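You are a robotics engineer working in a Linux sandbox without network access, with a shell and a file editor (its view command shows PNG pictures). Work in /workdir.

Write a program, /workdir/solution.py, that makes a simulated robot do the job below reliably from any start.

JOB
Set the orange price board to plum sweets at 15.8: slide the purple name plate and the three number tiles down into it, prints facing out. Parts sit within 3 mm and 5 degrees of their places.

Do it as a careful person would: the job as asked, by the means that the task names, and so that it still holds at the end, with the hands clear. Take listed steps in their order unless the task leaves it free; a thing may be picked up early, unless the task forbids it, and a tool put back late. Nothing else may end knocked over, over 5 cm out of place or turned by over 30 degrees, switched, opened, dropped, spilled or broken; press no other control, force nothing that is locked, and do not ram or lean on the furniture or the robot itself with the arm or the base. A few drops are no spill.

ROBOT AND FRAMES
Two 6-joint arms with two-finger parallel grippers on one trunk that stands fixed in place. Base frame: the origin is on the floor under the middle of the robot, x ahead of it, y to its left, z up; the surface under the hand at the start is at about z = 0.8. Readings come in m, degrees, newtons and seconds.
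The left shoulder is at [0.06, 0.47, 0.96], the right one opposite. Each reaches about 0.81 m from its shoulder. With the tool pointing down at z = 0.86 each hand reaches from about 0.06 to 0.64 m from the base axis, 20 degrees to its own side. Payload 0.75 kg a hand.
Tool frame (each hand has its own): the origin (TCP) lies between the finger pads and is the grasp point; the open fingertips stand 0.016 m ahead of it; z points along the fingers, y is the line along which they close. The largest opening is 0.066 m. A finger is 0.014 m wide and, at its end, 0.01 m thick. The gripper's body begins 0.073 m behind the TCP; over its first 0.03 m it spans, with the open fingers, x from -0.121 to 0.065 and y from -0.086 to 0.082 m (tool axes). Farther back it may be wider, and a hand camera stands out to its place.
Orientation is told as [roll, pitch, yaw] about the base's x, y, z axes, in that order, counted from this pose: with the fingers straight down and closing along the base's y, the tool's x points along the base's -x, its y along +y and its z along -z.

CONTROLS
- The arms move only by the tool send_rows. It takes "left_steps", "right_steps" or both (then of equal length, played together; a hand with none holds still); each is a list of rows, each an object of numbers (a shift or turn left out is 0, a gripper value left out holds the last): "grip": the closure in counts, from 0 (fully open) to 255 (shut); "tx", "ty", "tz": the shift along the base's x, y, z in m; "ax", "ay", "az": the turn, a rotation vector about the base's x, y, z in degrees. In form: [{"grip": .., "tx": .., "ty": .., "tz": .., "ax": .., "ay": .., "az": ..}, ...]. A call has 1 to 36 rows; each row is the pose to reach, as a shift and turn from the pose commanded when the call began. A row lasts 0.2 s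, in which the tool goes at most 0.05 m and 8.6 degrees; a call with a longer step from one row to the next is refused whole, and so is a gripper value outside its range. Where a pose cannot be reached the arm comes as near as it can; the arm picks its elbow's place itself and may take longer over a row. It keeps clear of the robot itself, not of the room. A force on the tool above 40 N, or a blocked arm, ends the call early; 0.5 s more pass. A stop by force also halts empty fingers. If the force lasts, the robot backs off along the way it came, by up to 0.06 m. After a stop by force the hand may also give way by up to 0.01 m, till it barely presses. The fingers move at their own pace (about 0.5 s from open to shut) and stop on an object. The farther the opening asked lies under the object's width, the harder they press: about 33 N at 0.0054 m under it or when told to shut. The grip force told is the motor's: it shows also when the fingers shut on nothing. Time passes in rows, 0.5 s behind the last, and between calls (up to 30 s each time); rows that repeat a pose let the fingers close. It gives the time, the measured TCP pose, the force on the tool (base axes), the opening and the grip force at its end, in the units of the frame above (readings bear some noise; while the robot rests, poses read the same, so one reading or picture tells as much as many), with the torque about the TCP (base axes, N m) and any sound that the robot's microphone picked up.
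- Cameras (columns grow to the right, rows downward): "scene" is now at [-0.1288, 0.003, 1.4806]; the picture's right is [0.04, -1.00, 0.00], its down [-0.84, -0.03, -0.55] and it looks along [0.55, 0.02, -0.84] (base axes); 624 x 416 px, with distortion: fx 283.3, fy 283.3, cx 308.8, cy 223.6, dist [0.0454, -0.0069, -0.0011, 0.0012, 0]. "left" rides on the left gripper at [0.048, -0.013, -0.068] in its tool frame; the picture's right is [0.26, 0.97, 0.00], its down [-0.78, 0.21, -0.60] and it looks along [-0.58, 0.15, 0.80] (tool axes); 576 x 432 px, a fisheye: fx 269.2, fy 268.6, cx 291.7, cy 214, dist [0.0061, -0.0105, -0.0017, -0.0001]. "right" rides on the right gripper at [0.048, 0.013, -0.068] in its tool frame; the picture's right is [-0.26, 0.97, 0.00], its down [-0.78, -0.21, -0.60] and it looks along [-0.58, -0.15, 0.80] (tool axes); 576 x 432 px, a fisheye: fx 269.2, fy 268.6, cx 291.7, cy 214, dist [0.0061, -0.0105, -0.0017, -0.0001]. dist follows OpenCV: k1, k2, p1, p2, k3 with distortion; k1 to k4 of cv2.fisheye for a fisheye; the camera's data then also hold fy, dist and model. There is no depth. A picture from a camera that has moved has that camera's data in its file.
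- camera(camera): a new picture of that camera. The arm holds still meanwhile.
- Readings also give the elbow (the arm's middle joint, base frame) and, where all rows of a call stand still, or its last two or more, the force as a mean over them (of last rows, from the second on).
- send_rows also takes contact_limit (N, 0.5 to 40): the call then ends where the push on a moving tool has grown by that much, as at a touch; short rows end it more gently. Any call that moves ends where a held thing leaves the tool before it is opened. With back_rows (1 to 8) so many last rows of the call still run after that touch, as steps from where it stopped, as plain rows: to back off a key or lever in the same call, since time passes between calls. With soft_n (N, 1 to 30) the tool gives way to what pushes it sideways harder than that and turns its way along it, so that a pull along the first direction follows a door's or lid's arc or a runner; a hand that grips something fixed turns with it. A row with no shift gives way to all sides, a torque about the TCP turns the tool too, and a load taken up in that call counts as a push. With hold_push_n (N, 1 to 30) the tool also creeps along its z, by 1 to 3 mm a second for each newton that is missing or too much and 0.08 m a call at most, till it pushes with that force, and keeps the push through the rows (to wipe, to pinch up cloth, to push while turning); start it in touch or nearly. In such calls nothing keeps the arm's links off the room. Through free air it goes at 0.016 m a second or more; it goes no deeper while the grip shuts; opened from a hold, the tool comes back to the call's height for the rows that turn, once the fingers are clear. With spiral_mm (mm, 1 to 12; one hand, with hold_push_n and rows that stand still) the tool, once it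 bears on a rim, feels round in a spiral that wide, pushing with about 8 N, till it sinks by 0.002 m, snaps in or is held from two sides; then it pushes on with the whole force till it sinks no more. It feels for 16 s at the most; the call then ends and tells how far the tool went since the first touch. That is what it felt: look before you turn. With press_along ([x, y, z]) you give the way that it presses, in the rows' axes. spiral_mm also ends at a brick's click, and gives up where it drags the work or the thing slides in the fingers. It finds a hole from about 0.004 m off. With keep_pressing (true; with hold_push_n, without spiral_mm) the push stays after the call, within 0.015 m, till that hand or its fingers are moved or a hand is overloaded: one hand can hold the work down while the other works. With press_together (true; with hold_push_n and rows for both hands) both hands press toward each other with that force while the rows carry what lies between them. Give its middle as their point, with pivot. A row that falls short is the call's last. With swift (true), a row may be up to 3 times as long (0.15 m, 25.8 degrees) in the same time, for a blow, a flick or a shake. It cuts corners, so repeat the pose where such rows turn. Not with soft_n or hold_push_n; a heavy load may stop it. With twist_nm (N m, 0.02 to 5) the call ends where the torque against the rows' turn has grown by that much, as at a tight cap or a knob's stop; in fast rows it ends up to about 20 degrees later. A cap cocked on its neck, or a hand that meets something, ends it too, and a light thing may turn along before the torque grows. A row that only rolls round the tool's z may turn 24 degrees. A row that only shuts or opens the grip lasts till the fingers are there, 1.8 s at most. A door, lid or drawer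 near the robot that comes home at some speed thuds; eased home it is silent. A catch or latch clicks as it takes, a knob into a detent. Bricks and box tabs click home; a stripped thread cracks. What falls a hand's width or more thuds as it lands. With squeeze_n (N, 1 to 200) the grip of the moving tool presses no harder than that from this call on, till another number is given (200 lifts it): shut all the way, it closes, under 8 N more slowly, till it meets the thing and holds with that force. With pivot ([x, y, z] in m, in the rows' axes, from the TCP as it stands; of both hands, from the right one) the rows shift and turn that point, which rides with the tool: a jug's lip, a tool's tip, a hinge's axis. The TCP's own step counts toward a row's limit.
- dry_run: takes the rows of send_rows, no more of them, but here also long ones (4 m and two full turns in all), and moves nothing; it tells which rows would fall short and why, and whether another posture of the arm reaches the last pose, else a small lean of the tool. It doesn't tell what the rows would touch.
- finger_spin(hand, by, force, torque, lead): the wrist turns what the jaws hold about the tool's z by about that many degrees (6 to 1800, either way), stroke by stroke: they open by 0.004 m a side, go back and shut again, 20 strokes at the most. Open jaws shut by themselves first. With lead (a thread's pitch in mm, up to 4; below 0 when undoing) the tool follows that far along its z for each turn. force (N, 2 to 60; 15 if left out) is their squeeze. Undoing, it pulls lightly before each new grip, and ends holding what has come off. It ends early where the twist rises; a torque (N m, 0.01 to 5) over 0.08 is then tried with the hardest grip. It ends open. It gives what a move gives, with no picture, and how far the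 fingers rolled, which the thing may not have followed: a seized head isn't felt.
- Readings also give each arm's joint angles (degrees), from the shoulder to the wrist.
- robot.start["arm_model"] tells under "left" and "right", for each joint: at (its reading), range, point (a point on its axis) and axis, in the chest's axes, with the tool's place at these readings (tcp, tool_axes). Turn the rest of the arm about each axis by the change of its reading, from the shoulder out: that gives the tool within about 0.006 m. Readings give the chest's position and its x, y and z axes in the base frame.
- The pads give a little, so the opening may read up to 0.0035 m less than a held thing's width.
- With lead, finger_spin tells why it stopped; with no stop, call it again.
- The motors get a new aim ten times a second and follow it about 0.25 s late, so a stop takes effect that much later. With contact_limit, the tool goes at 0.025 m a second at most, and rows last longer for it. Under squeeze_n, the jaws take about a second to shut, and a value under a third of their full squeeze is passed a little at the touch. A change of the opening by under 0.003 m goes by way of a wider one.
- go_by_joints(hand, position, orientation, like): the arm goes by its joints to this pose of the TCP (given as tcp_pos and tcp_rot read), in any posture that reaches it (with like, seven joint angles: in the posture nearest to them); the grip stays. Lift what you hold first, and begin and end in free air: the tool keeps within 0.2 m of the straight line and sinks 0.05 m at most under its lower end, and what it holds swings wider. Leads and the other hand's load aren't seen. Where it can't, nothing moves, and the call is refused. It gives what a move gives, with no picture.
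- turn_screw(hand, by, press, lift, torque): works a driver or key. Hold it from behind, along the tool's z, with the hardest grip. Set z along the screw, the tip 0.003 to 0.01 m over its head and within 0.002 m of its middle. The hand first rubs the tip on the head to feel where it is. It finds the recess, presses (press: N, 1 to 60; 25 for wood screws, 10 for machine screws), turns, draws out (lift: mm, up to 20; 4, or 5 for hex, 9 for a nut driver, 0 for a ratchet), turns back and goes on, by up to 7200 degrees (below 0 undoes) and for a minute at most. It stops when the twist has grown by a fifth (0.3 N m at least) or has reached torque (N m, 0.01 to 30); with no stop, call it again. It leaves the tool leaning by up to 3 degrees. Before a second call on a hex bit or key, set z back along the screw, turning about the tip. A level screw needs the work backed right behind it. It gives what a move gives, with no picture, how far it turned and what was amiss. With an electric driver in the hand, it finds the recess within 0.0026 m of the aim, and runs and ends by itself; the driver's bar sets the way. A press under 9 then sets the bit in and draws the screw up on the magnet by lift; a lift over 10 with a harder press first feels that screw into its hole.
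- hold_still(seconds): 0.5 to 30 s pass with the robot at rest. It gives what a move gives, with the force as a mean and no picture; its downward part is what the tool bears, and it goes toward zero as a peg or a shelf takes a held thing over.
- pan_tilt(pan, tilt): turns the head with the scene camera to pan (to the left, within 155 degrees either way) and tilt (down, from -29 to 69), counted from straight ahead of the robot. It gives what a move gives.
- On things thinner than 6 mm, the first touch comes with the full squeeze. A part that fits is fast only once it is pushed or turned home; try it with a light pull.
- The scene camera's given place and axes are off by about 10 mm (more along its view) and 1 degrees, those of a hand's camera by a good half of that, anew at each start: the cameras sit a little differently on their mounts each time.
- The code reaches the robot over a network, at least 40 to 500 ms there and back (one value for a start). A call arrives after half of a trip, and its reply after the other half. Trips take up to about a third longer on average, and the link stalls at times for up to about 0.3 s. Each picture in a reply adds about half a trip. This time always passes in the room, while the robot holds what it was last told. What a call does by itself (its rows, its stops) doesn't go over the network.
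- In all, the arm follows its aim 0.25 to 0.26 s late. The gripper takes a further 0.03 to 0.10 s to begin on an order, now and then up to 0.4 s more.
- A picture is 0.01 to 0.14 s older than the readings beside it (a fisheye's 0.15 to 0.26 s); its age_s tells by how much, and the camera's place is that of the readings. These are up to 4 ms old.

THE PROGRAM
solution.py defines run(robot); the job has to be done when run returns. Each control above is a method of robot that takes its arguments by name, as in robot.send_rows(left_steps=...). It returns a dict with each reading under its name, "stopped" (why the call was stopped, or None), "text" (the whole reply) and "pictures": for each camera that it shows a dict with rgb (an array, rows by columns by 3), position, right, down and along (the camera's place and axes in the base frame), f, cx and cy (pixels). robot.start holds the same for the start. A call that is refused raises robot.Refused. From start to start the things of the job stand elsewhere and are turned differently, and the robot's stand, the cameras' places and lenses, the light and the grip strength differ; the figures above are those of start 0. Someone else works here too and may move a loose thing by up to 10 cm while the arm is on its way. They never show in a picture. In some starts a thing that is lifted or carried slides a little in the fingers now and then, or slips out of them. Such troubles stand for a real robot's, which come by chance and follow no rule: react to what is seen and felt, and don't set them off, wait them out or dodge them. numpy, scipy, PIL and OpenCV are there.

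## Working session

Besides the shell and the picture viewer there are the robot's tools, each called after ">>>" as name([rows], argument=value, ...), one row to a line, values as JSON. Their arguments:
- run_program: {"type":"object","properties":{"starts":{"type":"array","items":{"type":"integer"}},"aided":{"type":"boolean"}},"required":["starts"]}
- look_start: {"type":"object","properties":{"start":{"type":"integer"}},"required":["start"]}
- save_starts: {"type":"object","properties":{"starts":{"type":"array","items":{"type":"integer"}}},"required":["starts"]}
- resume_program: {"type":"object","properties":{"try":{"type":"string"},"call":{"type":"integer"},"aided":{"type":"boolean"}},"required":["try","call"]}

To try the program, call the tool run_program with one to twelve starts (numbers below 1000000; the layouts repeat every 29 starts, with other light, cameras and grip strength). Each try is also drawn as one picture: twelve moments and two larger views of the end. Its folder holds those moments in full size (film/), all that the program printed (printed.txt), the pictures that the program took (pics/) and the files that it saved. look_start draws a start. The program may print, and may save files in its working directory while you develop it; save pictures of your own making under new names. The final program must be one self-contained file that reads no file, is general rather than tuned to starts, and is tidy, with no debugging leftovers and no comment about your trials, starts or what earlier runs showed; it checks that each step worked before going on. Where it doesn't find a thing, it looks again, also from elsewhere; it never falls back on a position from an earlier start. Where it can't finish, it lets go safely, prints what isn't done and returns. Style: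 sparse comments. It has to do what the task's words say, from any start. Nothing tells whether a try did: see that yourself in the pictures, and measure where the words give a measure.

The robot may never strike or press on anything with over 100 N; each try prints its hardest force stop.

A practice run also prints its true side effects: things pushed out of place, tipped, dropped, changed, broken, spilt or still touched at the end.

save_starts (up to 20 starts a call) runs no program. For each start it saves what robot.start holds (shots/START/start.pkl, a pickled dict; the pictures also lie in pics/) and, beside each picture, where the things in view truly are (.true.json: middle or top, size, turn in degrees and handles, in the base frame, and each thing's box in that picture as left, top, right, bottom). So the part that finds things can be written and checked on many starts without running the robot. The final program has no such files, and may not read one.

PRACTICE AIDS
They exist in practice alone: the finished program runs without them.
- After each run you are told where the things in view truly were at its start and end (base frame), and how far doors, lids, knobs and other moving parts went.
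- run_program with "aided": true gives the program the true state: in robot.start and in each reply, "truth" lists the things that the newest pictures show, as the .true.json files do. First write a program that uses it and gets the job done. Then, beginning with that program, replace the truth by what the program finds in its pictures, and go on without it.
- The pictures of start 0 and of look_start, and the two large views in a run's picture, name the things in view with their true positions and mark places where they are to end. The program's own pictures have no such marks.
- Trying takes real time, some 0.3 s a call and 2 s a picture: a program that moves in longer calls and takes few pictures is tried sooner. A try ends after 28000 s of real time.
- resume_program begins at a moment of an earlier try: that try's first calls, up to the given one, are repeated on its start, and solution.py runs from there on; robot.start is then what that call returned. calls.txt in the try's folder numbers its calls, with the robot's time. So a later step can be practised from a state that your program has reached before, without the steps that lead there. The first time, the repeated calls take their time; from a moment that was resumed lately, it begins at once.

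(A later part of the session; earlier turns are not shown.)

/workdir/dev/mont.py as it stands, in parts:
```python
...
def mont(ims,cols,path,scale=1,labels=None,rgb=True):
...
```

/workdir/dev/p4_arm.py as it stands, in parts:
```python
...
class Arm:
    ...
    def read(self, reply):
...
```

```bash
cd /workdir; ls; ls dev runs; wc -l dev/*.py; cat dev/p1_geometry.py dev/p2_shapes.py
```

```text
dev
pics
runs
shots
solution.py
start0
dev:
ba0.py
ba1.py
base.py
edge0.py
geo.py
kin.py
lib.py
mont.py
p1_geometry.py
p2_shapes.py
p3_edges.py
p4_arm.py
rec.py

runs:
002_start1
004_start0
005_start0
006_start0
   45 dev/ba0.py
   87 dev/ba1.py
   37 dev/base.py
   36 dev/edge0.py
   46 dev/geo.py
   27 dev/kin.py
   20 dev/lib.py
   10 dev/mont.py
   83 dev/p1_geometry.py
   47 dev/p2_shapes.py
  131 dev/p3_edges.py
  119 dev/p4_arm.py
   10 dev/rec.py
  698 total
"""Sets the price board to plum sweets at 15.8 with the left hand, guided by its camera."""
import cv2
import numpy as np
from scipy.ndimage import map_coordinates
from scipy.spatial import ConvexHull
from scipy.spatial.transform import Rotation

MM, DEG = 1e-3, np.pi / 180


# ---------------------------------------------------------------- frames and lenses

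def frame(shift=(0, 0, 0), turn=(0, 0, 0)):
    T = np.eye(4)
    T[:3, :3] = Rotation.from_rotvec(turn).as_matrix()
    T[:3, 3] = shift
    return T


def from_axes(shift, axes):
    T = frame(shift)
    u, _, vt = np.linalg.svd(np.transpose(axes))
    T[:3, :3] = u @ vt
    return T


def twist(v):
    return frame(v[:3], v[3:])


def untwist(T):
    return np.r_[T[:3, 3], Rotation.from_matrix(T[:3, :3]).as_rotvec()]


def gap(A, B):
    """Shift and turn from B to A, in the axes of their common frame."""
    return np.r_[A[:3, 3] - B[:3, 3], Rotation.from_matrix(A[:3, :3] @ B[:3, :3].T).as_rotvec()]


def shifted(T, v):
    v = np.r_[v, 0, 0, 0]
    out = frame(turn=v[3:6]) @ T
    out[:3, 3] = T[:3, 3] + v[:3]
    return out


inv = np.linalg.inv


def apply(T, P):
    return np.asarray(P) @ T[:3, :3].T + T[:3, 3]


def camera_frame(pic):
    return from_axes(pic['position'], [pic['right'], pic['down'], pic['along']])


def project(pic, P):
    x, y, z, k = P[..., 0], P[..., 1], P[..., 2], pic['dist']
    if pic['model'] == 'fisheye':
        r = np.hypot(x, y) + 1e-12
        t = np.arctan2(r, z)
        s = t * np.polyval([k[3], k[2], k[1], k[0], 1], t * t) / r
        u, v = x * s, y * s
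    else:
        x, y = x / np.maximum(z, 1e-3), y / np.maximum(z, 1e-3)
        r2 = np.minimum(x * x + y * y, 4)
        s = np.polyval([k[4], k[1], k[0], 1], r2)
        u = x * s + 2 * k[2] * x * y + k[3] * (r2 + 2 * x * x)
        v = y * s + 2 * k[3] * x * y + k[2] * (r2 + 2 * y * y)
    return np.stack([pic['f'] * u + pic['cx'], pic['fy'] * v + pic['cy']], -1)


def rays(pic, uv):
    centre, focal = [pic['cx'], pic['cy']], [pic['f'], pic['fy']]
    w = (uv - centre) / focal
    for step in range(5):
        r = np.linalg.norm(w, axis=-1, keepdims=True) + 1e-12
        t = r if pic['model'] == 'fisheye' else np.arctan(r)
        D = np.concatenate([w * np.sin(t) / r, np.cos(t)], -1)
        w = w + (uv - project(pic, D)) / focal
    return D


# ---------------------------------------------------------------- shapes (mm)

TABLE, FOOT, ORANGE, WOOD, WHITE, PURPLE, GREEN, FINGER, HIDDEN = range(9)
# Lightness and redness of each surface, the counter's lightness being 1.
LOOKS = np.array([[1, 0], [.3, 0], [.5, .8], [.58, .5], [.95, -.08], [.45, -.3], [.45, .05], [.15, 0], [0, 0]])


class Shape:
    """Convex solids, each given as a surface and a stack of rectangles (x0, x1, y0, y1, z)."""

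    def __init__(self, solids, face=None):
        self.solids, edges = [], []
        for surface, stack in solids:
            V = np.array([(x, y, z) for x0, x1, y0, y1, z in stack for x in (x0, x1) for y in (y0, y1)]) * MM
            hull = ConvexHull(V)
            planes = np.unique(hull.equations.round(7), axis=0)
            surfaces = np.full(len(planes), surface)
            if face is not None:
                surfaces[planes[:, 0] < -.99] = face
            self.solids.append((planes, surfaces))
            for i, corners in enumerate(hull.simplices):
                for k, j in enumerate(hull.neighbors[i]):
                    if j > i and surface != HIDDEN and hull.equations[i, :3] @ hull.equations[j, :3] < .999:
                        edges.append(V[np.delete(corners, k)])
        self.edges = np.array(edges)


def block(x, y, z):
    return [(*x, *y, z[0]), (*x, *y, z[1])]


def board_shape():
    ribs = [(-117, -111), (-69.5, -55.5), (-14, -8), (33.5, 39.5), (111, 117)]
    solids = [(FOOT, block((-36, 36), (-122, 122), (0, 14))),
              (ORANGE, block((2.5, 5.5), (-117, 117), (14, 63)) + [(4, 5.5, -117, 117, 66)])]
    for a, b in ribs:
        inner_a, inner_b = a > -117, b < 117
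        lip = (a - 4 * inner_a, b + 4 * inner_b)
        solids += [(ORANGE, block((-2.5, 2.5), (a, b), (14, 63)) + [(-2.5, 2.5, a + 1.5 * inner_a, b - 1.5 * inner_b, 66)]),
                   (ORANGE, block((-5.5, -2.5), lip, (14, 63)) + [(-5.5, -4, *lip, 66)])]
    return Shape(solids)


def part_shape(width, face=None):
    return Shape([(WHITE, block((-2, 2), (-width / 2, width / 2), (0, 80)))], face)
```

```bash
cd /workdir; cat dev/p3_edges.py dev/p4_arm.py dev/lib.py dev/rec.py dev/mont.py; cat solution.py | tail -80; cat /tmp/fing.py
```

```text
# ---------------------------------------------------------------- fitting a shape to a picture

def cast(scene, D):
    """Distance, surface and body that each camera ray meets first; scene lists (shape, pose in the camera)."""
    far, surface, body = np.full(len(D), np.inf), np.full(len(D), TABLE), np.full(len(D), -1)
    for index, (shape, T) in enumerate(scene):
        eye, local = inv(T)[:3, 3], D @ T[:3, :3]
        for planes, surfaces in shape.solids:
            slope = planes[:, :3] @ local.T + 1e-12
            t = -(planes[:, :3] @ eye + planes[:, 3])[:, None] / slope
            entries = np.where(slope < 0, t, -np.inf)
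            entry = entries.max(0)
            hit = (entry < np.where(slope > 0, t, np.inf).min(0)) & (entry > 0) & (entry < far)
            far[hit], surface[hit], body[hit] = entry[hit], surfaces[entries[:, hit].argmax(0)], index
    return far, surface, body


class View:
    def __init__(self, pic):
        self.pic = pic
        rgb = pic['rgb'].astype(np.float32)
        flat = rgb[::4, ::4].reshape(-1, 3)
        pale = flat[(flat.sum(1) > np.percentile(flat.sum(1), 80)) & (flat.min(1) > .75 * flat.max(1))]
        self.rgb = rgb / (np.median(pale, 0) if len(pale) else 200)
        self.tones = np.dstack([self.rgb.mean(2), 1.5 * (self.rgb[..., 0] - self.rgb[..., 2])]).astype(np.float32)
        soft = cv2.GaussianBlur(self.tones, (0, 0), .8)
        slopes = np.dstack([cv2.Sobel(soft, -1, 1, 0, scale=1 / 8), cv2.Sobel(soft, -1, 0, 1, scale=1 / 8)])
        self.fields = {0: slopes / np.sqrt((slopes ** 2).sum(2, keepdims=True) + np.float32(.04 ** 2))}

    def field(self, blur):
        if blur not in self.fields:
            self.fields[blur] = cv2.GaussianBlur(self.fields[0], (0, 0), blur) * max(1, blur / 1.4)
        return self.fields[blur]

    def inside(self, uv, margin=3):
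        h, w = self.tones.shape[:2]
        ok = (uv >= margin).all(-1) & (uv < [w - margin, h - margin]).all(-1)
        if self.pic['model'] == 'fisheye':
            ok &= np.linalg.norm(uv - [self.pic['cx'], self.pic['cy']], axis=-1) < w / 2 - 8
        return ok

    def sample(self, image, uv):
        return np.stack([map_coordinates(image[..., c], [uv[..., 1], uv[..., 0]], order=1, mode='nearest')
                         for c in range(image.shape[2])], -1)

    def outline(self, shape, T, others, spacing=3):
        """Points of the shape's edges that should show, with their normals and the contrast across them."""
        points, along = [], []
        for a, b in shape.edges:
            f = np.linspace(0, 1, 25)
            uv = project(self.pic, apply(T, a + f[:, None] * (b - a)))
            run = np.r_[0, np.cumsum(np.linalg.norm(np.diff(uv, axis=0), axis=1) * self.inside(uv[1:], -40) + 1e-9)]
            n = int(run[-1] / spacing)
            points.append(a + np.interp((np.arange(n) + .5) / max(n, 1) * run[-1], run, f)[:, None] * (b - a))
            along.append(np.tile((b - a) * 1e-3, (n, 1)))
        X, along = np.vstack(points), np.vstack(along)
        P = apply(T, X)
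        uv, far = project(self.pic, P), np.linalg.norm(P, axis=1)
        scene = [(shape, T)] + others
        seen = self.inside(uv) & (cast(scene, P / far[:, None])[0] > far - .2 * MM)
        X, uv = X[seen], uv[seen]
        normal = (project(self.pic, apply(T, X + along[seen])) - uv)[:, ::-1] * [1, -1]
        normal /= np.linalg.norm(normal, axis=1, keepdims=True)
        across = uv + np.array([-1.8, -.1, .1, 1.8])[:, None, None] * normal
        sides = cast(scene, rays(self.pic, across.reshape(-1, 2)))[1].reshape(4, -1)
        contrast = LOOKS[sides[2]] - LOOKS[sides[1]]
        size = np.linalg.norm(contrast, axis=1)
        keep = (sides[0] == sides[1]) & (sides[2] == sides[3]) & (sides != HIDDEN).all(0) & (size > .25)
        return X[keep], uv[keep], normal[keep], contrast[keep] / size[keep, None]

    def motion(self, T, X):
        """Pixel motion of the points X for a small twist of their body."""
        uv = project(self.pic, apply(T, X))
        return np.stack([project(self.pic, apply(T @ twist(e * 1e-6), X)) - uv for e in np.eye(6)], -1) / 1e-6

    def offsets(self, uv, normal, contrast, reach):
        """Distance along each normal to the picture's edge, and whether there is one."""
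        d = np.arange(-reach - 1, reach + 1.1, .5)
        grid = (uv[:, None, None] + d[:, None, None] * normal[:, None, None]
                + np.array([-1.2, 0, 1.2])[:, None] * (normal[:, ::-1] * [1, -1])[:, None, None])
        profile = np.einsum('ijc,ic->ij', self.sample(self.tones, grid).mean(2), contrast)
        rise, d = profile[:, 3:] - profile[:, :-3], d[:-3] + .75
        k, i = np.clip(rise.argmax(1), 1, len(d) - 2), np.arange(len(uv))
        before, peak, after = rise[i, k - 1], rise[i, k], rise[i, k + 1]
        found = (peak >= np.maximum(before, after)) & (peak > .05)
        return np.where(found, d[k] + .25 * (before - after) / np.minimum(before - 2 * peak + after, -1e-9), 0), found

    def search(self, shape, T, root, others, rng):
        """The twist, out of those that root spans, that lays the outline best on the picture's edges."""
        X, uv, normal, contrast = self.outline(shape, T, others, 4)
        if len(X) < 8:
            return np.zeros(6)
        pick = rng.permutation(len(X))[:300]
        X, uv, normal, contrast = X[pick], uv[pick], normal[pick], contrast[pick]
        J = (self.motion(T, X) @ root).astype(np.float32)
        weight = (normal[:, :, None] * contrast[:, None]).reshape(-1, 4).astype(np.float32)
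        h, w = self.tones.shape[:2]
        spread = np.sqrt((J ** 2).sum((1, 2)).mean())
        Z = rng.normal(size=(2500, 6))
        for blur in [b for b in (7, 5, 3.5, 2.5, 2.5, 1.7, 1.7, 1.2, 1.2) if b < max(2, spread / 2)]:
            at = uv.astype(np.float32) + (Z.astype(np.float32) @ J.reshape(-1, 6).T).reshape(len(Z), -1, 2)
            got = cv2.remap(self.field(blur), at, None, cv2.INTER_LINEAR)
            score = np.einsum('ijk,jk->i', got, weight) / len(X) - .004 * (Z ** 2).sum(1)
            elite = Z[np.argsort(-score)[:40]]
            stride = np.linalg.cholesky(inv(np.einsum('ia,ib->ab', *[np.einsum('ij,ijk->ik', normal, J)] * 2)
                                            / len(X) / (.25 * blur) ** 2 + 4 * np.eye(6)))
            Z = np.vstack([elite, np.tile(elite, (20, 1)) + rng.normal(size=(800, 6)) @ stride.T])
        return root @ elite[0]

    def locate(self, shape, T, cov, others, seed=0):
        """Fits the shape near the pose T. Gives the twist to it, its information, the share of the outline
        that lies on edges, and the number of outline points."""
        prior = inv(cov)
        v = self.search(shape, T, np.linalg.cholesky(cov), others, np.random.default_rng(seed))
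        for reach, scale in ((4, 1.5), (3, .8), (2, .5), (2, .4)):
            pose = T @ twist(v)
            X, uv, normal, contrast = self.outline(shape, pose, others)
            if len(X) < 8:
                return v, np.zeros((6, 6)), 0, len(X)
            d, found = self.offsets(uv, normal, contrast, reach)
            A = np.einsum('ij,ijk->ik', normal, self.motion(pose, X))
            step = np.zeros(6)
            for _ in range(6):
                # Neighbouring points share their errors, so each counts as a coarse measurement.
                weight = found / (1 + ((d - A @ step) / scale) ** 2) / (1 + len(X) / 150)
                info = A.T @ (A * weight[:, None])
                step = np.linalg.solve(info + prior, A.T @ (weight * d) - prior @ v)
            v = untwist(twist(v) @ twist(step))
        return v, info, np.mean(found & (abs(d - A @ step) < .8)), len(X)


# ---------------------------------------------------------------- the arms

DOWN = frame(turn=(0, np.pi, 0))
JOINTS = [0, 1, 3, 4, 5, 6]


class Trouble(Exception):
    pass


class Arm:
    """Moves the read tool pose along straight lines, leading each joint by its friction band."""

    def __init__(self, robot, side):
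        self.robot, self.side = robot, side
        model = robot.start['arm_model'][side]
        chest = from_axes(robot.start['chest position'], robot.start['chest axes'])
        self.rest = np.radians(model['at'])[JOINTS]
        self.limits = np.radians(model['range'])[JOINTS]
        self.points = apply(chest, np.array(model['point'])[JOINTS])
        self.axes = np.array(model['axis'])[JOINTS] @ chest[:3, :3].T
        self.axes /= np.linalg.norm(self.axes, axis=1, keepdims=True)
        self.tool = chest @ from_axes(model['tcp'], model['tool_axes'])
        self.band = np.c_[np.zeros(6), [.28, .67, .45, .15, .2, .38]] * DEG
        self.band_cov = np.array([np.diag([.5 * DEG, .4 * width]) ** 2 for width in self.band[:, 1]])
        self.read(robot.start)
        self.aim = self.pose

    def forward(self, q):
        T, axes, points = np.eye(4), [], []
        for axis, point, angle in zip(self.axes, self.points, q - self.rest):
            axes.append(T[:3, :3] @ axis)
            points.append(apply(T, point))
            T = T @ frame(point, axis * angle) @ frame(-point)
        T = T @ self.tool
        return T, np.hstack([np.cross(axes, T[:3, 3] - np.array(points)), axes]).T

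    def solve(self, T, q):
        """Joint angles for the pose, near q; None where it is out of reach."""
        for _ in range(40):
            here, J = self.forward(q)
            miss = gap(T, here)
            if abs(miss).max() < 1e-6:
                return q
            step = np.linalg.solve(J.T @ J + 1e-7 * np.eye(6), J.T @ miss)
            q = q + step * min(1, .3 / abs(step).max())
        return None

    def reaches(self, T):
        q = self.solve(T, self.q)
        margin = np.radians([5, 5, 22, 5, 5, 5])
        return q is not None and (q > self.limits[:, 0] + margin).all() and (q < self.limits[:, 1] - margin).all()

    def read(self, reply):
        angles = Rotation.from_euler('xyz', reply[self.side + '_tcp_rot'], degrees=True)
        self.pose = frame(reply[self.side + '_tcp_pos'], angles.as_rotvec()) @ DOWN
        told = np.radians(reply[self.side + '_joint angles'])[JOINTS]
        solved = self.solve(self.pose, told)
        self.q = told if solved is None else (told + solved) / 2
        self.opening = reply[self.side + '_grip_width']
        self.force = np.array(reply[self.side + '_ft_force'])

    def send(self, aims, grip=None, **options):
        rows = []
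        for aim in aims:
            v = gap(aim, self.aim) / [1, 1, 1, DEG, DEG, DEG]
            rows.append(dict(zip(('tx', 'ty', 'tz', 'ax', 'ay', 'az'), v.tolist()), **({} if grip is None else {'grip': grip})))
        reply = self.robot.send_rows(**{self.side + '_steps': rows}, **options)
        self.read(reply)
        self.aim = self.pose if reply['stopped'] else aims[-1]
        return reply['stopped']

    def grip(self, opening, rows=4, **options):
        return self.send([self.aim] * rows, int(round(255 * (1 - opening / .066))), **options)

    def jump(self, T):
        angles = Rotation.from_matrix((T @ DOWN.T)[:3, :3]).as_euler('xyz', degrees=True)
        self.read(self.robot.go_by_joints(hand=self.side, position=T[:3, 3].tolist(), orientation=angles.tolist()))
        self.aim = T

    def move(self, target, stride=.03, free=True):
        """Gives the reason for a stop, or None. Moves in free air also teach the friction bands."""
        way, start = gap(target, self.pose), self.q
        size = max(np.linalg.norm(way[:3]) / stride, np.linalg.norm(way[3:]) / (min(6, 300 * stride) * DEG))
        n = int(np.ceil(size))
        shares = np.linspace(0, 1, n + 1)[1:]
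        if n > 2:
            shares = np.r_[.3 / n, shares[:-1], 1 - .4 / n, 1 - .1 / n, 1]
        path = [start]
        for share in shares:
            q = self.solve(shifted(self.pose, way * share), path[-1])
            if q is None:
                raise Trouble('a place is out of reach')
            path.append(q)
        path = np.array(path)
        moving = np.ptp(path, axis=0) > .05 * DEG
        heading = np.sign(np.diff(path, axis=0)) * moving
        aims = [self.forward(q + self.band[:, 0] + s * self.band[:, 1])[0] for q, s in zip(path[1:], heading)]
        for first in range(0, len(aims), 36):
            stopped = self.send(aims[first:first + 36])
            if stopped:
                return stopped
        if free:
            self.learn(path, heading[-1], start)
        return None

    def learn(self, path, heading, start):
        lag = path[-1] + self.band[:, 0] + heading * self.band[:, 1] - self.q
        for j in range(6):
            self.band_cov[j, 0, 0] += (.03 * DEG) ** 2 + (.01 * np.linalg.norm(self.q - start)) ** 2
            turned = (self.q[j] - (path[:, j].min() if heading[j] > 0 else path[:, j].max())) * heading[j]
            h = np.array([1, heading[j]])
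            short = (lag[j] - h @ self.band[j]) * heading[j] > 0
            if heading[j] and (turned > .1 * DEG or short):
                gain = self.band_cov[j] @ h / (h @ self.band_cov[j] @ h + (.08 * DEG) ** 2)
                self.band[j] += gain * (lag[j] - h @ self.band[j])
                self.band_cov[j] -= np.outer(gain, h @ self.band_cov[j])

import sys,pickle,glob,json
sys.path.insert(0,'/workdir/dev')
for _f in sorted(glob.glob('/workdir/dev/p[0-9]_*.py')): exec(compile(open(_f).read(),_f,'exec'))
from mont import mont
np.set_printoptions(precision=2,suppress=True,linewidth=200)
def canvas(pic,bx=None,sc=2,gamma=0.7):
    h,w=pic['rgb'].shape[:2];bx=bx or (0,0,w,h);x0,y0,x1,y1=bx
    im=(255*(pic['rgb'][y0:y1,x0:x1,::-1]/255.)**gamma).astype(np.uint8)
    im=cv2.resize(im,None,fx=sc,fy=sc,interpolation=cv2.INTER_CUBIC)
    def dots(uv,col=(0,255,0),r=1.1):
        for u in uv: cv2.circle(im,tuple(np.round(((u-np.array(bx[:2])+.5)*sc-.5)*16).astype(int)),int(16*r),col,-1,cv2.LINE_AA,4)
    return im,dots
def start_of(s): return pickle.load(open(f'/workdir/shots/{s}/start.pkl','rb'))
def truth_of(s):
    T={}
    for f in glob.glob(f'/workdir/shots/{s}/pics/*.true.json'):
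        for t in json.load(open(f))['things']: T[t['name']]=t
    return T
def tcp_of(r,side='left'):
    T=frame(r[side+'_tcp_pos']);T[:3,:3]=Rotation.from_euler('xyz',r[side+'_tcp_rot'],degrees=True).as_matrix()@np.diag([-1.,1,-1]);return T

import pickle
class Rec:
    def __init__(s, robot):
        s._r = robot; s.log = [('start', {}, robot.start)]; s.start = robot.start; s.Refused = robot.Refused
    def __getattr__(s, n):
        def f(**k):
            r = getattr(s._r, n)(**k); s.log.append((n, k, r)); return r
        return f
np.set_printoptions(precision=2,suppress=True,linewidth=200)
import cv2,numpy as np
def mont(ims,cols,path,scale=1,labels=None,rgb=True):
    out=[]
    for i,im in enumerate(ims):
        im=np.ascontiguousarray(im[...,::-1]) if rgb else im.copy()
        if scale!=1: im=cv2.resize(im,None,fx=scale,fy=scale,interpolation=cv2.INTER_CUBIC if scale>1 else cv2.INTER_AREA)
        cv2.putText(im,str(labels[i] if labels else i),(5,20),0,0.6,(0,255,255),2)
        out.append(im)
    while len(out)%cols: out.append(np.zeros_like(out[0]))
    cv2.imwrite(path,np.vstack([np.hstack(out[i:i+cols]) for i in range(0,len(out),cols)]))
        if n > 2:
            shares = np.r_[.3 / n, shares[:-1], 1 - .4 / n, 1 - .1 / n, 1]
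        path = [start]
        for share in shares:
            q = self.solve(shifted(self.pose, way * share), path[-1])
            if q is None:
                raise Trouble('a place is out of reach')
            path.append(q)
        path = np.array(path)
        moving = np.ptp(path, axis=0) > .05 * DEG
        heading = np.sign(np.diff(path, axis=0)) * moving
        aims = [self.forward(q + self.band[:, 0] + s * self.band[:, 1])[0] for q, s in zip(path[1:], heading)]
        for first in range(0, len(aims), 36):
            stopped = self.send(aims[first:first + 36])
            if stopped:
                return stopped
        if free:
            self.learn(path, heading[-1], start)
        return None

    def learn(self, path, heading, start):
        lag = path[-1] + self.band[:, 0] + heading * self.band[:, 1] - self.q
        for j in range(6):
            self.band_cov[j, 0, 0] += (.03 * DEG) ** 2 + (.01 * np.linalg.norm(self.q - start)) ** 2
            turned = (self.q[j] - (path[:, j].min() if heading[j] > 0 else path[:, j].max())) * heading[j]
            h = np.array([1, heading[j]])
            short = (lag[j] - h @ self.band[j]) * heading[j] > 0
            if heading[j] and (turned > .1 * DEG or short):
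                gain = self.band_cov[j] @ h / (h @ self.band_cov[j] @ h + (.08 * DEG) ** 2)
                self.band[j] += gain * (lag[j] - h @ self.band[j])
                self.band_cov[j] -= np.outer(gain, h @ self.band_cov[j])


import pickle
class Rec:
    def __init__(s, robot):
        s._r = robot; s.log = [('start', {}, robot.start)]; s.start = robot.start; s.Refused = robot.Refused
    def __getattr__(s, n):
        def f(**k):
            r = getattr(s._r, n)(**k); s.log.append((n, k, r)); return r
        return f
np.set_printoptions(precision=2,suppress=True,linewidth=200)
def run(robot):
    robot = Rec(robot)
    try: main(robot)
    finally: pickle.dump(robot.log, open('log.pkl', 'wb'))
def main(robot):
    L, Rr = Arm(robot, 'left'), Arm(robot, 'right')
    Rr.jump(frame([0.3, -0.3, 1.08]) @ DOWN)
    def mv(T, **k):
        s = L.move(T, **k); e = gap(L.pose, T)
        print(len(robot.log), T[:3,3]*1e3, 'err', e[:3]*1e3, np.degrees(e[3:]), 'F', L.force, L.opening, s, np.degrees(L.band.T).ravel())
    shot = lambda: robot.camera(camera='left')
    L.jump(frame([0.29, 0.2, 1.02], [0, -15*DEG, 0]) @ DOWN); shot()
    mv(frame([0.33, 0.33, 1.05], [25*DEG, -60*DEG*0, 0]) @ frame(turn=[0,0,45*DEG]) @ DOWN)
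    for w in (66, 50, 35, 20, 10, 4, 0):
        L.grip(w*MM); shot()
    L.grip(.066)
    e = np.r_[-2*MM, 1.3*MM, -3.3*MM, np.radians([2.85,-3.2,.27])]
    G = frame([0, .003, .075], [-20*DEG, 0, 0]) @ frame(turn=[0,0,-90*DEG]) @ DOWN
    def at(p, yaw=0): return shifted(frame(p, [0,0,yaw*DEG]) @ G, -e)
    for (x, y), sy in (((.3477,.123), .07525), ((.349,.196), .01275)):
        mv(at([x,y,.905],-1)); shot()
        for z in (.85,.828):
            mv(at([x,y,z],-1), stride=.01); mv(at([x,y,z],-1)); shot()
        mv(at([x,y,.805],-1), stride=.005); shot()
        L.grip(0); shot()
        mv(at([x,y,.825],-1), stride=.005, free=False); shot()
        mv(at([x,y,.91],-1)); shot()
        mv(at([.42,.325,.91])); shot()
        mv(at([.445,.25+sy,.91])); shot()
        mv(at([.445,.25+sy,.875]), stride=.01); mv(at([.445,.25+sy,.875])); shot()
        mv(at([.445,.25+sy,.858]), stride=.003, free=False); shot()
        if L.pose[2,3] > at([0,0,.862])[2,3]: 
            print('blocked'); mv(at([.445,.25+sy,.91])); break
        mv(at([.445,.25+sy,.835]), stride=.004, free=False); shot()
        mv(at([.445,.25+sy,.812]), stride=.004, free=False); shot()
        L.grip(.066); shot()
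        mv(at([.445,.25+sy,.91])); shot()
    robot.camera(camera='scene')
exec(open('/workdir/dev/lib.py').read())
S=[start_of(s) for s in range(29)]
M=from_axes([.04756,-.01262,-.06765],[[0.2559, 0.9667, -0.0002], [-0.7756, 0.2052, -0.597], [-0.5771, 0.1529, 0.8023]])
def stacks(g,w):
    out=[]
    for s in (-1,1):
        h=w/2*(1+g['sc']/100)+g['dw']
        out.append((FINGER,[(-g['a'],g['a'],s*h,s*(h+g['t0']),g['zt']),(-g['b'],g['b'],s*(h+g['y1']),s*(h+g['y1']+g['t1']),-25)]))
    return out
fingers=lambda g,w:Shape(stacks(g,w))
g=dict(zt=17,a=5,b=14,t0=1,t1=15,dw=0,y1=0,sc=0);K=list(g)
V=[View(s['pictures']['left']) for s in S]
log=pickle.load(open('runs/006_start0/log.pkl','rb'))
extra=[(0,View(log[i][2]['pictures']['left']),log[i-1][2]['left_grip_width']*1e3) for i in (6,8,10,12,14,16,18)];print([e[2] for e in extra])
sig=np.r_[[4*MM]*2,6*MM,[.5*DEG]*3];cov=np.diag(sig)**2
def vert(g,w): return np.vstack([[(x,y,z) for x0,x1,y0,y1,z in st for x in (x0,x1) for y in (y0,y1)] for k,st in stacks(g,w) if k==FINGER])*MM
for it,R in enumerate((12,8,6,4,3,3,3,2,2,2,2,2)):
    if it in(0,3):
        sh=fingers(g,66);ds=[v.locate(sh,inv(M),cov,[])[0] for v in V]
    A=[];B=[]
    for i,v,w in [(i,v,66) for i,v in enumerate(V)]+extra*3:
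        sh=fingers(g,w);T=inv(M)@twist(ds[i]);X,uv,n,c=v.outline(sh,T,[]);d,f=v.offsets(uv,n,c,R);f&=X[:,2]>(-.024 if w>40 else -.012)
        J=np.zeros((len(X),174+len(K)));J[:,6*i:6*i+6]=np.einsum('ij,ijk->ik',n,v.motion(T,X))
        VV=vert(g,w);ia=np.argmin(np.linalg.norm(sh.edges[:,0,None]-VV,axis=2),1);ib=np.argmin(np.linalg.norm(sh.edges[:,1,None]-VV,axis=2),1)
        a,b=sh.edges[:,0],sh.edges[:,1];ff=np.clip(((X[:,None]-a)*(b-a)).sum(2)/((b-a)**2).sum(1),0,1);e=np.linalg.norm(X[:,None]-a-ff[...,None]*(b-a),axis=2).argmin(1);ff=ff[np.arange(len(X)),e][:,None]
        for k,nm in enumerate(K):
            V2=vert({**g,nm:g[nm]+.01},w);J[:,174+k]=((project(v.pic,apply(T,V2[ia[e]]*(1-ff)+V2[ib[e]]*ff))-uv)*n).sum(1)/.01
        A.append(J[f]);B.append(d[f])
    A=np.vstack(A);B=np.concatenate(B);pri=np.r_[np.tile(1/sig**2,29),np.full(len(K),.01)];x0=np.r_[np.ravel(ds),np.zeros(len(K))];x=x0*0
    for _ in range(6):
        w=1/(1+((B-A@x)/(R/5))**2);x=np.linalg.solve(A.T@(A*w[:,None])+np.diag(pri),A.T@(w*B)-pri*x0)
    ds=[untwist(twist(ds[i])@twist(x[6*i:6*i+6])) for i in range(29)]
    for k,nm in enumerate(K): g[nm]+=x[174+k]
    g['t0']=max(g['t0'],.2)
    print(np.median(abs(B-A@x)),{k:round(float(v),2) for k,v in g.items()})
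U=np.r_[[MM]*3,[DEG]*3]
ds=np.array(ds);print(ds.mean(0)/U,ds.std(0)/U);print(ds[0]/U)
cam=np.array([untwist(inv(M)@inv(inv(M)@twist(d))) for d in ds])/U;print(cam.mean(0),cam.std(0),abs(cam).max(0))
ims=[]
for i,v,w in [extra[k] for k in (0,2,4,6)]:
    im,dots=canvas(v.pic,(100,100,500,300),2);dots(v.outline(fingers(g,w),inv(M)@twist(ds[i]),[])[1]);ims.append(im)
mont(ims,2,'/tmp/m0.png',rgb=False)
```

View /tmp/m0.png

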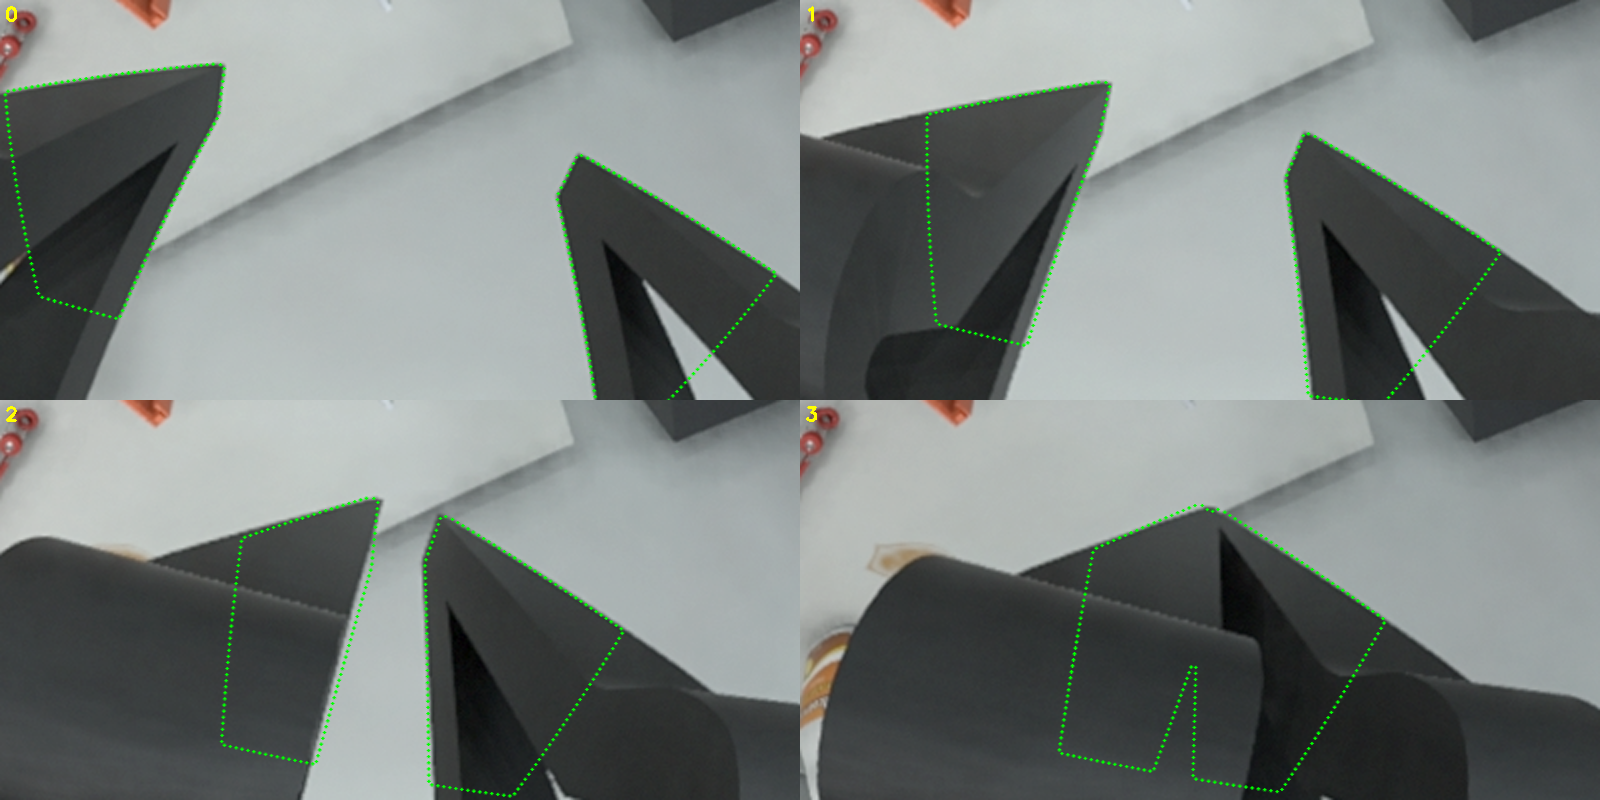

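```bash
cd /workdir; cat > /tmp/a.py <<'E'
exec(open('/workdir/dev/lib.py').read())
log=pickle.load(open('runs/006_start0/log.pkl','rb'))
print([(i,l[0]) for i,l in enumerate(log)])
ids=[3,21,24,27,29,31,33,35,37,39,42,44]
mont([log[i][2]['pictures']['left']['rgb'] for i in ids],3,'/tmp/m1.png',labels=ids)
print(json.dumps(json.load(open(glob.glob('shots/0/pics/*scene*.true.json')[0])))[:3000])
E
python /tmp/a.py
```

```text
[(0, 'start'), (1, 'go_by_joints'), (2, 'go_by_joints'), (3, 'camera'), (4, 'send_rows'), (5, 'send_rows'), (6, 'camera'), (7, 'send_rows'), (8, 'camera'), (9, 'send_rows'), (10, 'camera'), (11, 'send_rows'), (12, 'camera'), (13, 'send_rows'), (14, 'camera'), (15, 'send_rows'), (16, 'camera'), (17, 'send_rows'), (18, 'camera'), (19, 'send_rows'), (20, 'send_rows'), (21, 'camera'), (22, 'send_rows'), (23, 'send_rows'), (24, 'camera'), (25, 'send_rows'), (26, 'send_rows'), (27, 'camera'), (28, 'send_rows'), (29, 'camera'), (30, 'send_rows'), (31, 'camera'), (32, 'send_rows'), (33, 'camera'), (34, 'send_rows'), (35, 'camera'), (36, 'send_rows'), (37, 'camera'), (38, 'send_rows'), (39, 'camera'), (40, 'send_rows'), (41, 'send_rows'), (42, 'camera'), (43, 'send_rows'), (44, 'camera'), (45, 'send_rows'), (46, 'camera')]
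{"time_s": 0.0, "things": [{"name": "purple name plate", "centre": [0.346, 0.123, 0.845], "size": [0.07, 0.004, 0.08], "yaw": -91.0, "tilt": 3, "foot_top_z": [0.805, 0.885], "box": [255, 194, 284, 210]}, {"name": "number one tile", "centre": [0.351, 0.196, 0.845], "size": [0.04, 0.004, 0.08], "yaw": -91.0, "tilt": 3, "foot_top_z": [0.805, 0.885], "box": [234, 191, 253, 209]}, {"name": "number five tile", "centre": [0.349, -0.008, 0.845], "size": [0.04, 0.004, 0.08], "yaw": -91.0, "tilt": 3, "foot_top_z": [0.805, 0.885], "box": [310, 193, 325, 211]}, {"name": "number eight tile", "centre": [0.352, 0.312, 0.845], "size": [0.04, 0.004, 0.08], "yaw": -91.0, "tilt": 3, "foot_top_z": [0.805, 0.885], "box": [191, 190, 214, 208]}, {"name": "number two tile", "centre": [0.35, 0.05, 0.845], "size": [0.04, 0.004, 0.08], "yaw": -91.0, "tilt": 3, "foot_top_z": [0.805, 0.885], "box": [289, 193, 304, 210]}, {"name": "green name plate", "centre": [0.348, 0.385, 0.845], "size": [0.07, 0.004, 0.08], "yaw": -91.0, "tilt": 3, "foot_top_z": [0.805, 0.885], "box": [156, 191, 193, 208]}, {"name": "number three tile", "centre": [0.352, 0.254, 0.845], "size": [0.04, 0.004, 0.08], "yaw": -91.0, "tilt": 3, "foot_top_z": [0.805, 0.885], "box": [213, 191, 233, 208]}, {"name": "tile holder", "centre": [0.349, 0.196, 0.808], "size": [0.47, 0.044, 0.016], "yaw": -91.0, "tilt": 0, "foot_top_z": [0.8, 0.816], "box": [162, 201, 327, 219]}, {"name": "price board", "centre": [0.445, 0.25, 0.833], "size": [0.244, 0.072, 0.066], "yaw": -90.0, "tilt": 0, "foot_top_z": [0.8, 0.866], "box": [188, 169, 274, 194]}, {"name": "green tub lid", "centre": [0.58, 0.08, 0.864], "size": [0.116, 0.116, 0.01], "yaw": -90.0, "tilt": 0, "foot_top_z": [0.859, 0.869], "box": [272, 127, 301, 152]}, {"name": "green sweet", "centre":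 [0.571, -0.036, 0.839], "size": [0.025, 0.064, 0.013], "yaw": 54.0, "tilt": 44, "foot_top_z": [0.811, 0.866]}, {"name": "green sweet", "centre": [0.55, -0.087, 0.825], "size": [0.025, 0.064, 0.013], "yaw": -1.0, "tilt": 25, "foot_top_z": [0.813, 0.837]}, {"name": "green sweet", "centre": [0.558, -0.109, 0.851], "size": [0.025, 0.064, 0.013], "yaw": -124.0, "tilt": 54, "foot_top_z": [0.824, 0.877]}, {"name": "green sweet", "centre": [0.572, -0.054, 0.837], "size": [0.025, 0.064, 0.013], "yaw": 171.0, "tilt": 43, "foot_top_z": [0.81, 0.863]}, {"name": "green sweet", "centre": [0.548, -0.145, 0.853], "size": [0.025, 0.064, 0.013], "yaw": -168.0, "tilt": 123, "foot_top_z": [0.835, 0.871], "box": [352, 146, 371, 156]}, {"name": "green sweet", "centre": [0.57, -0.059, 0.818], "size": [0.025, 0.064, 0.013], "yaw": 98.0, "tilt": 27, "foot_top_z": [0.799, 0.836]}]}
```

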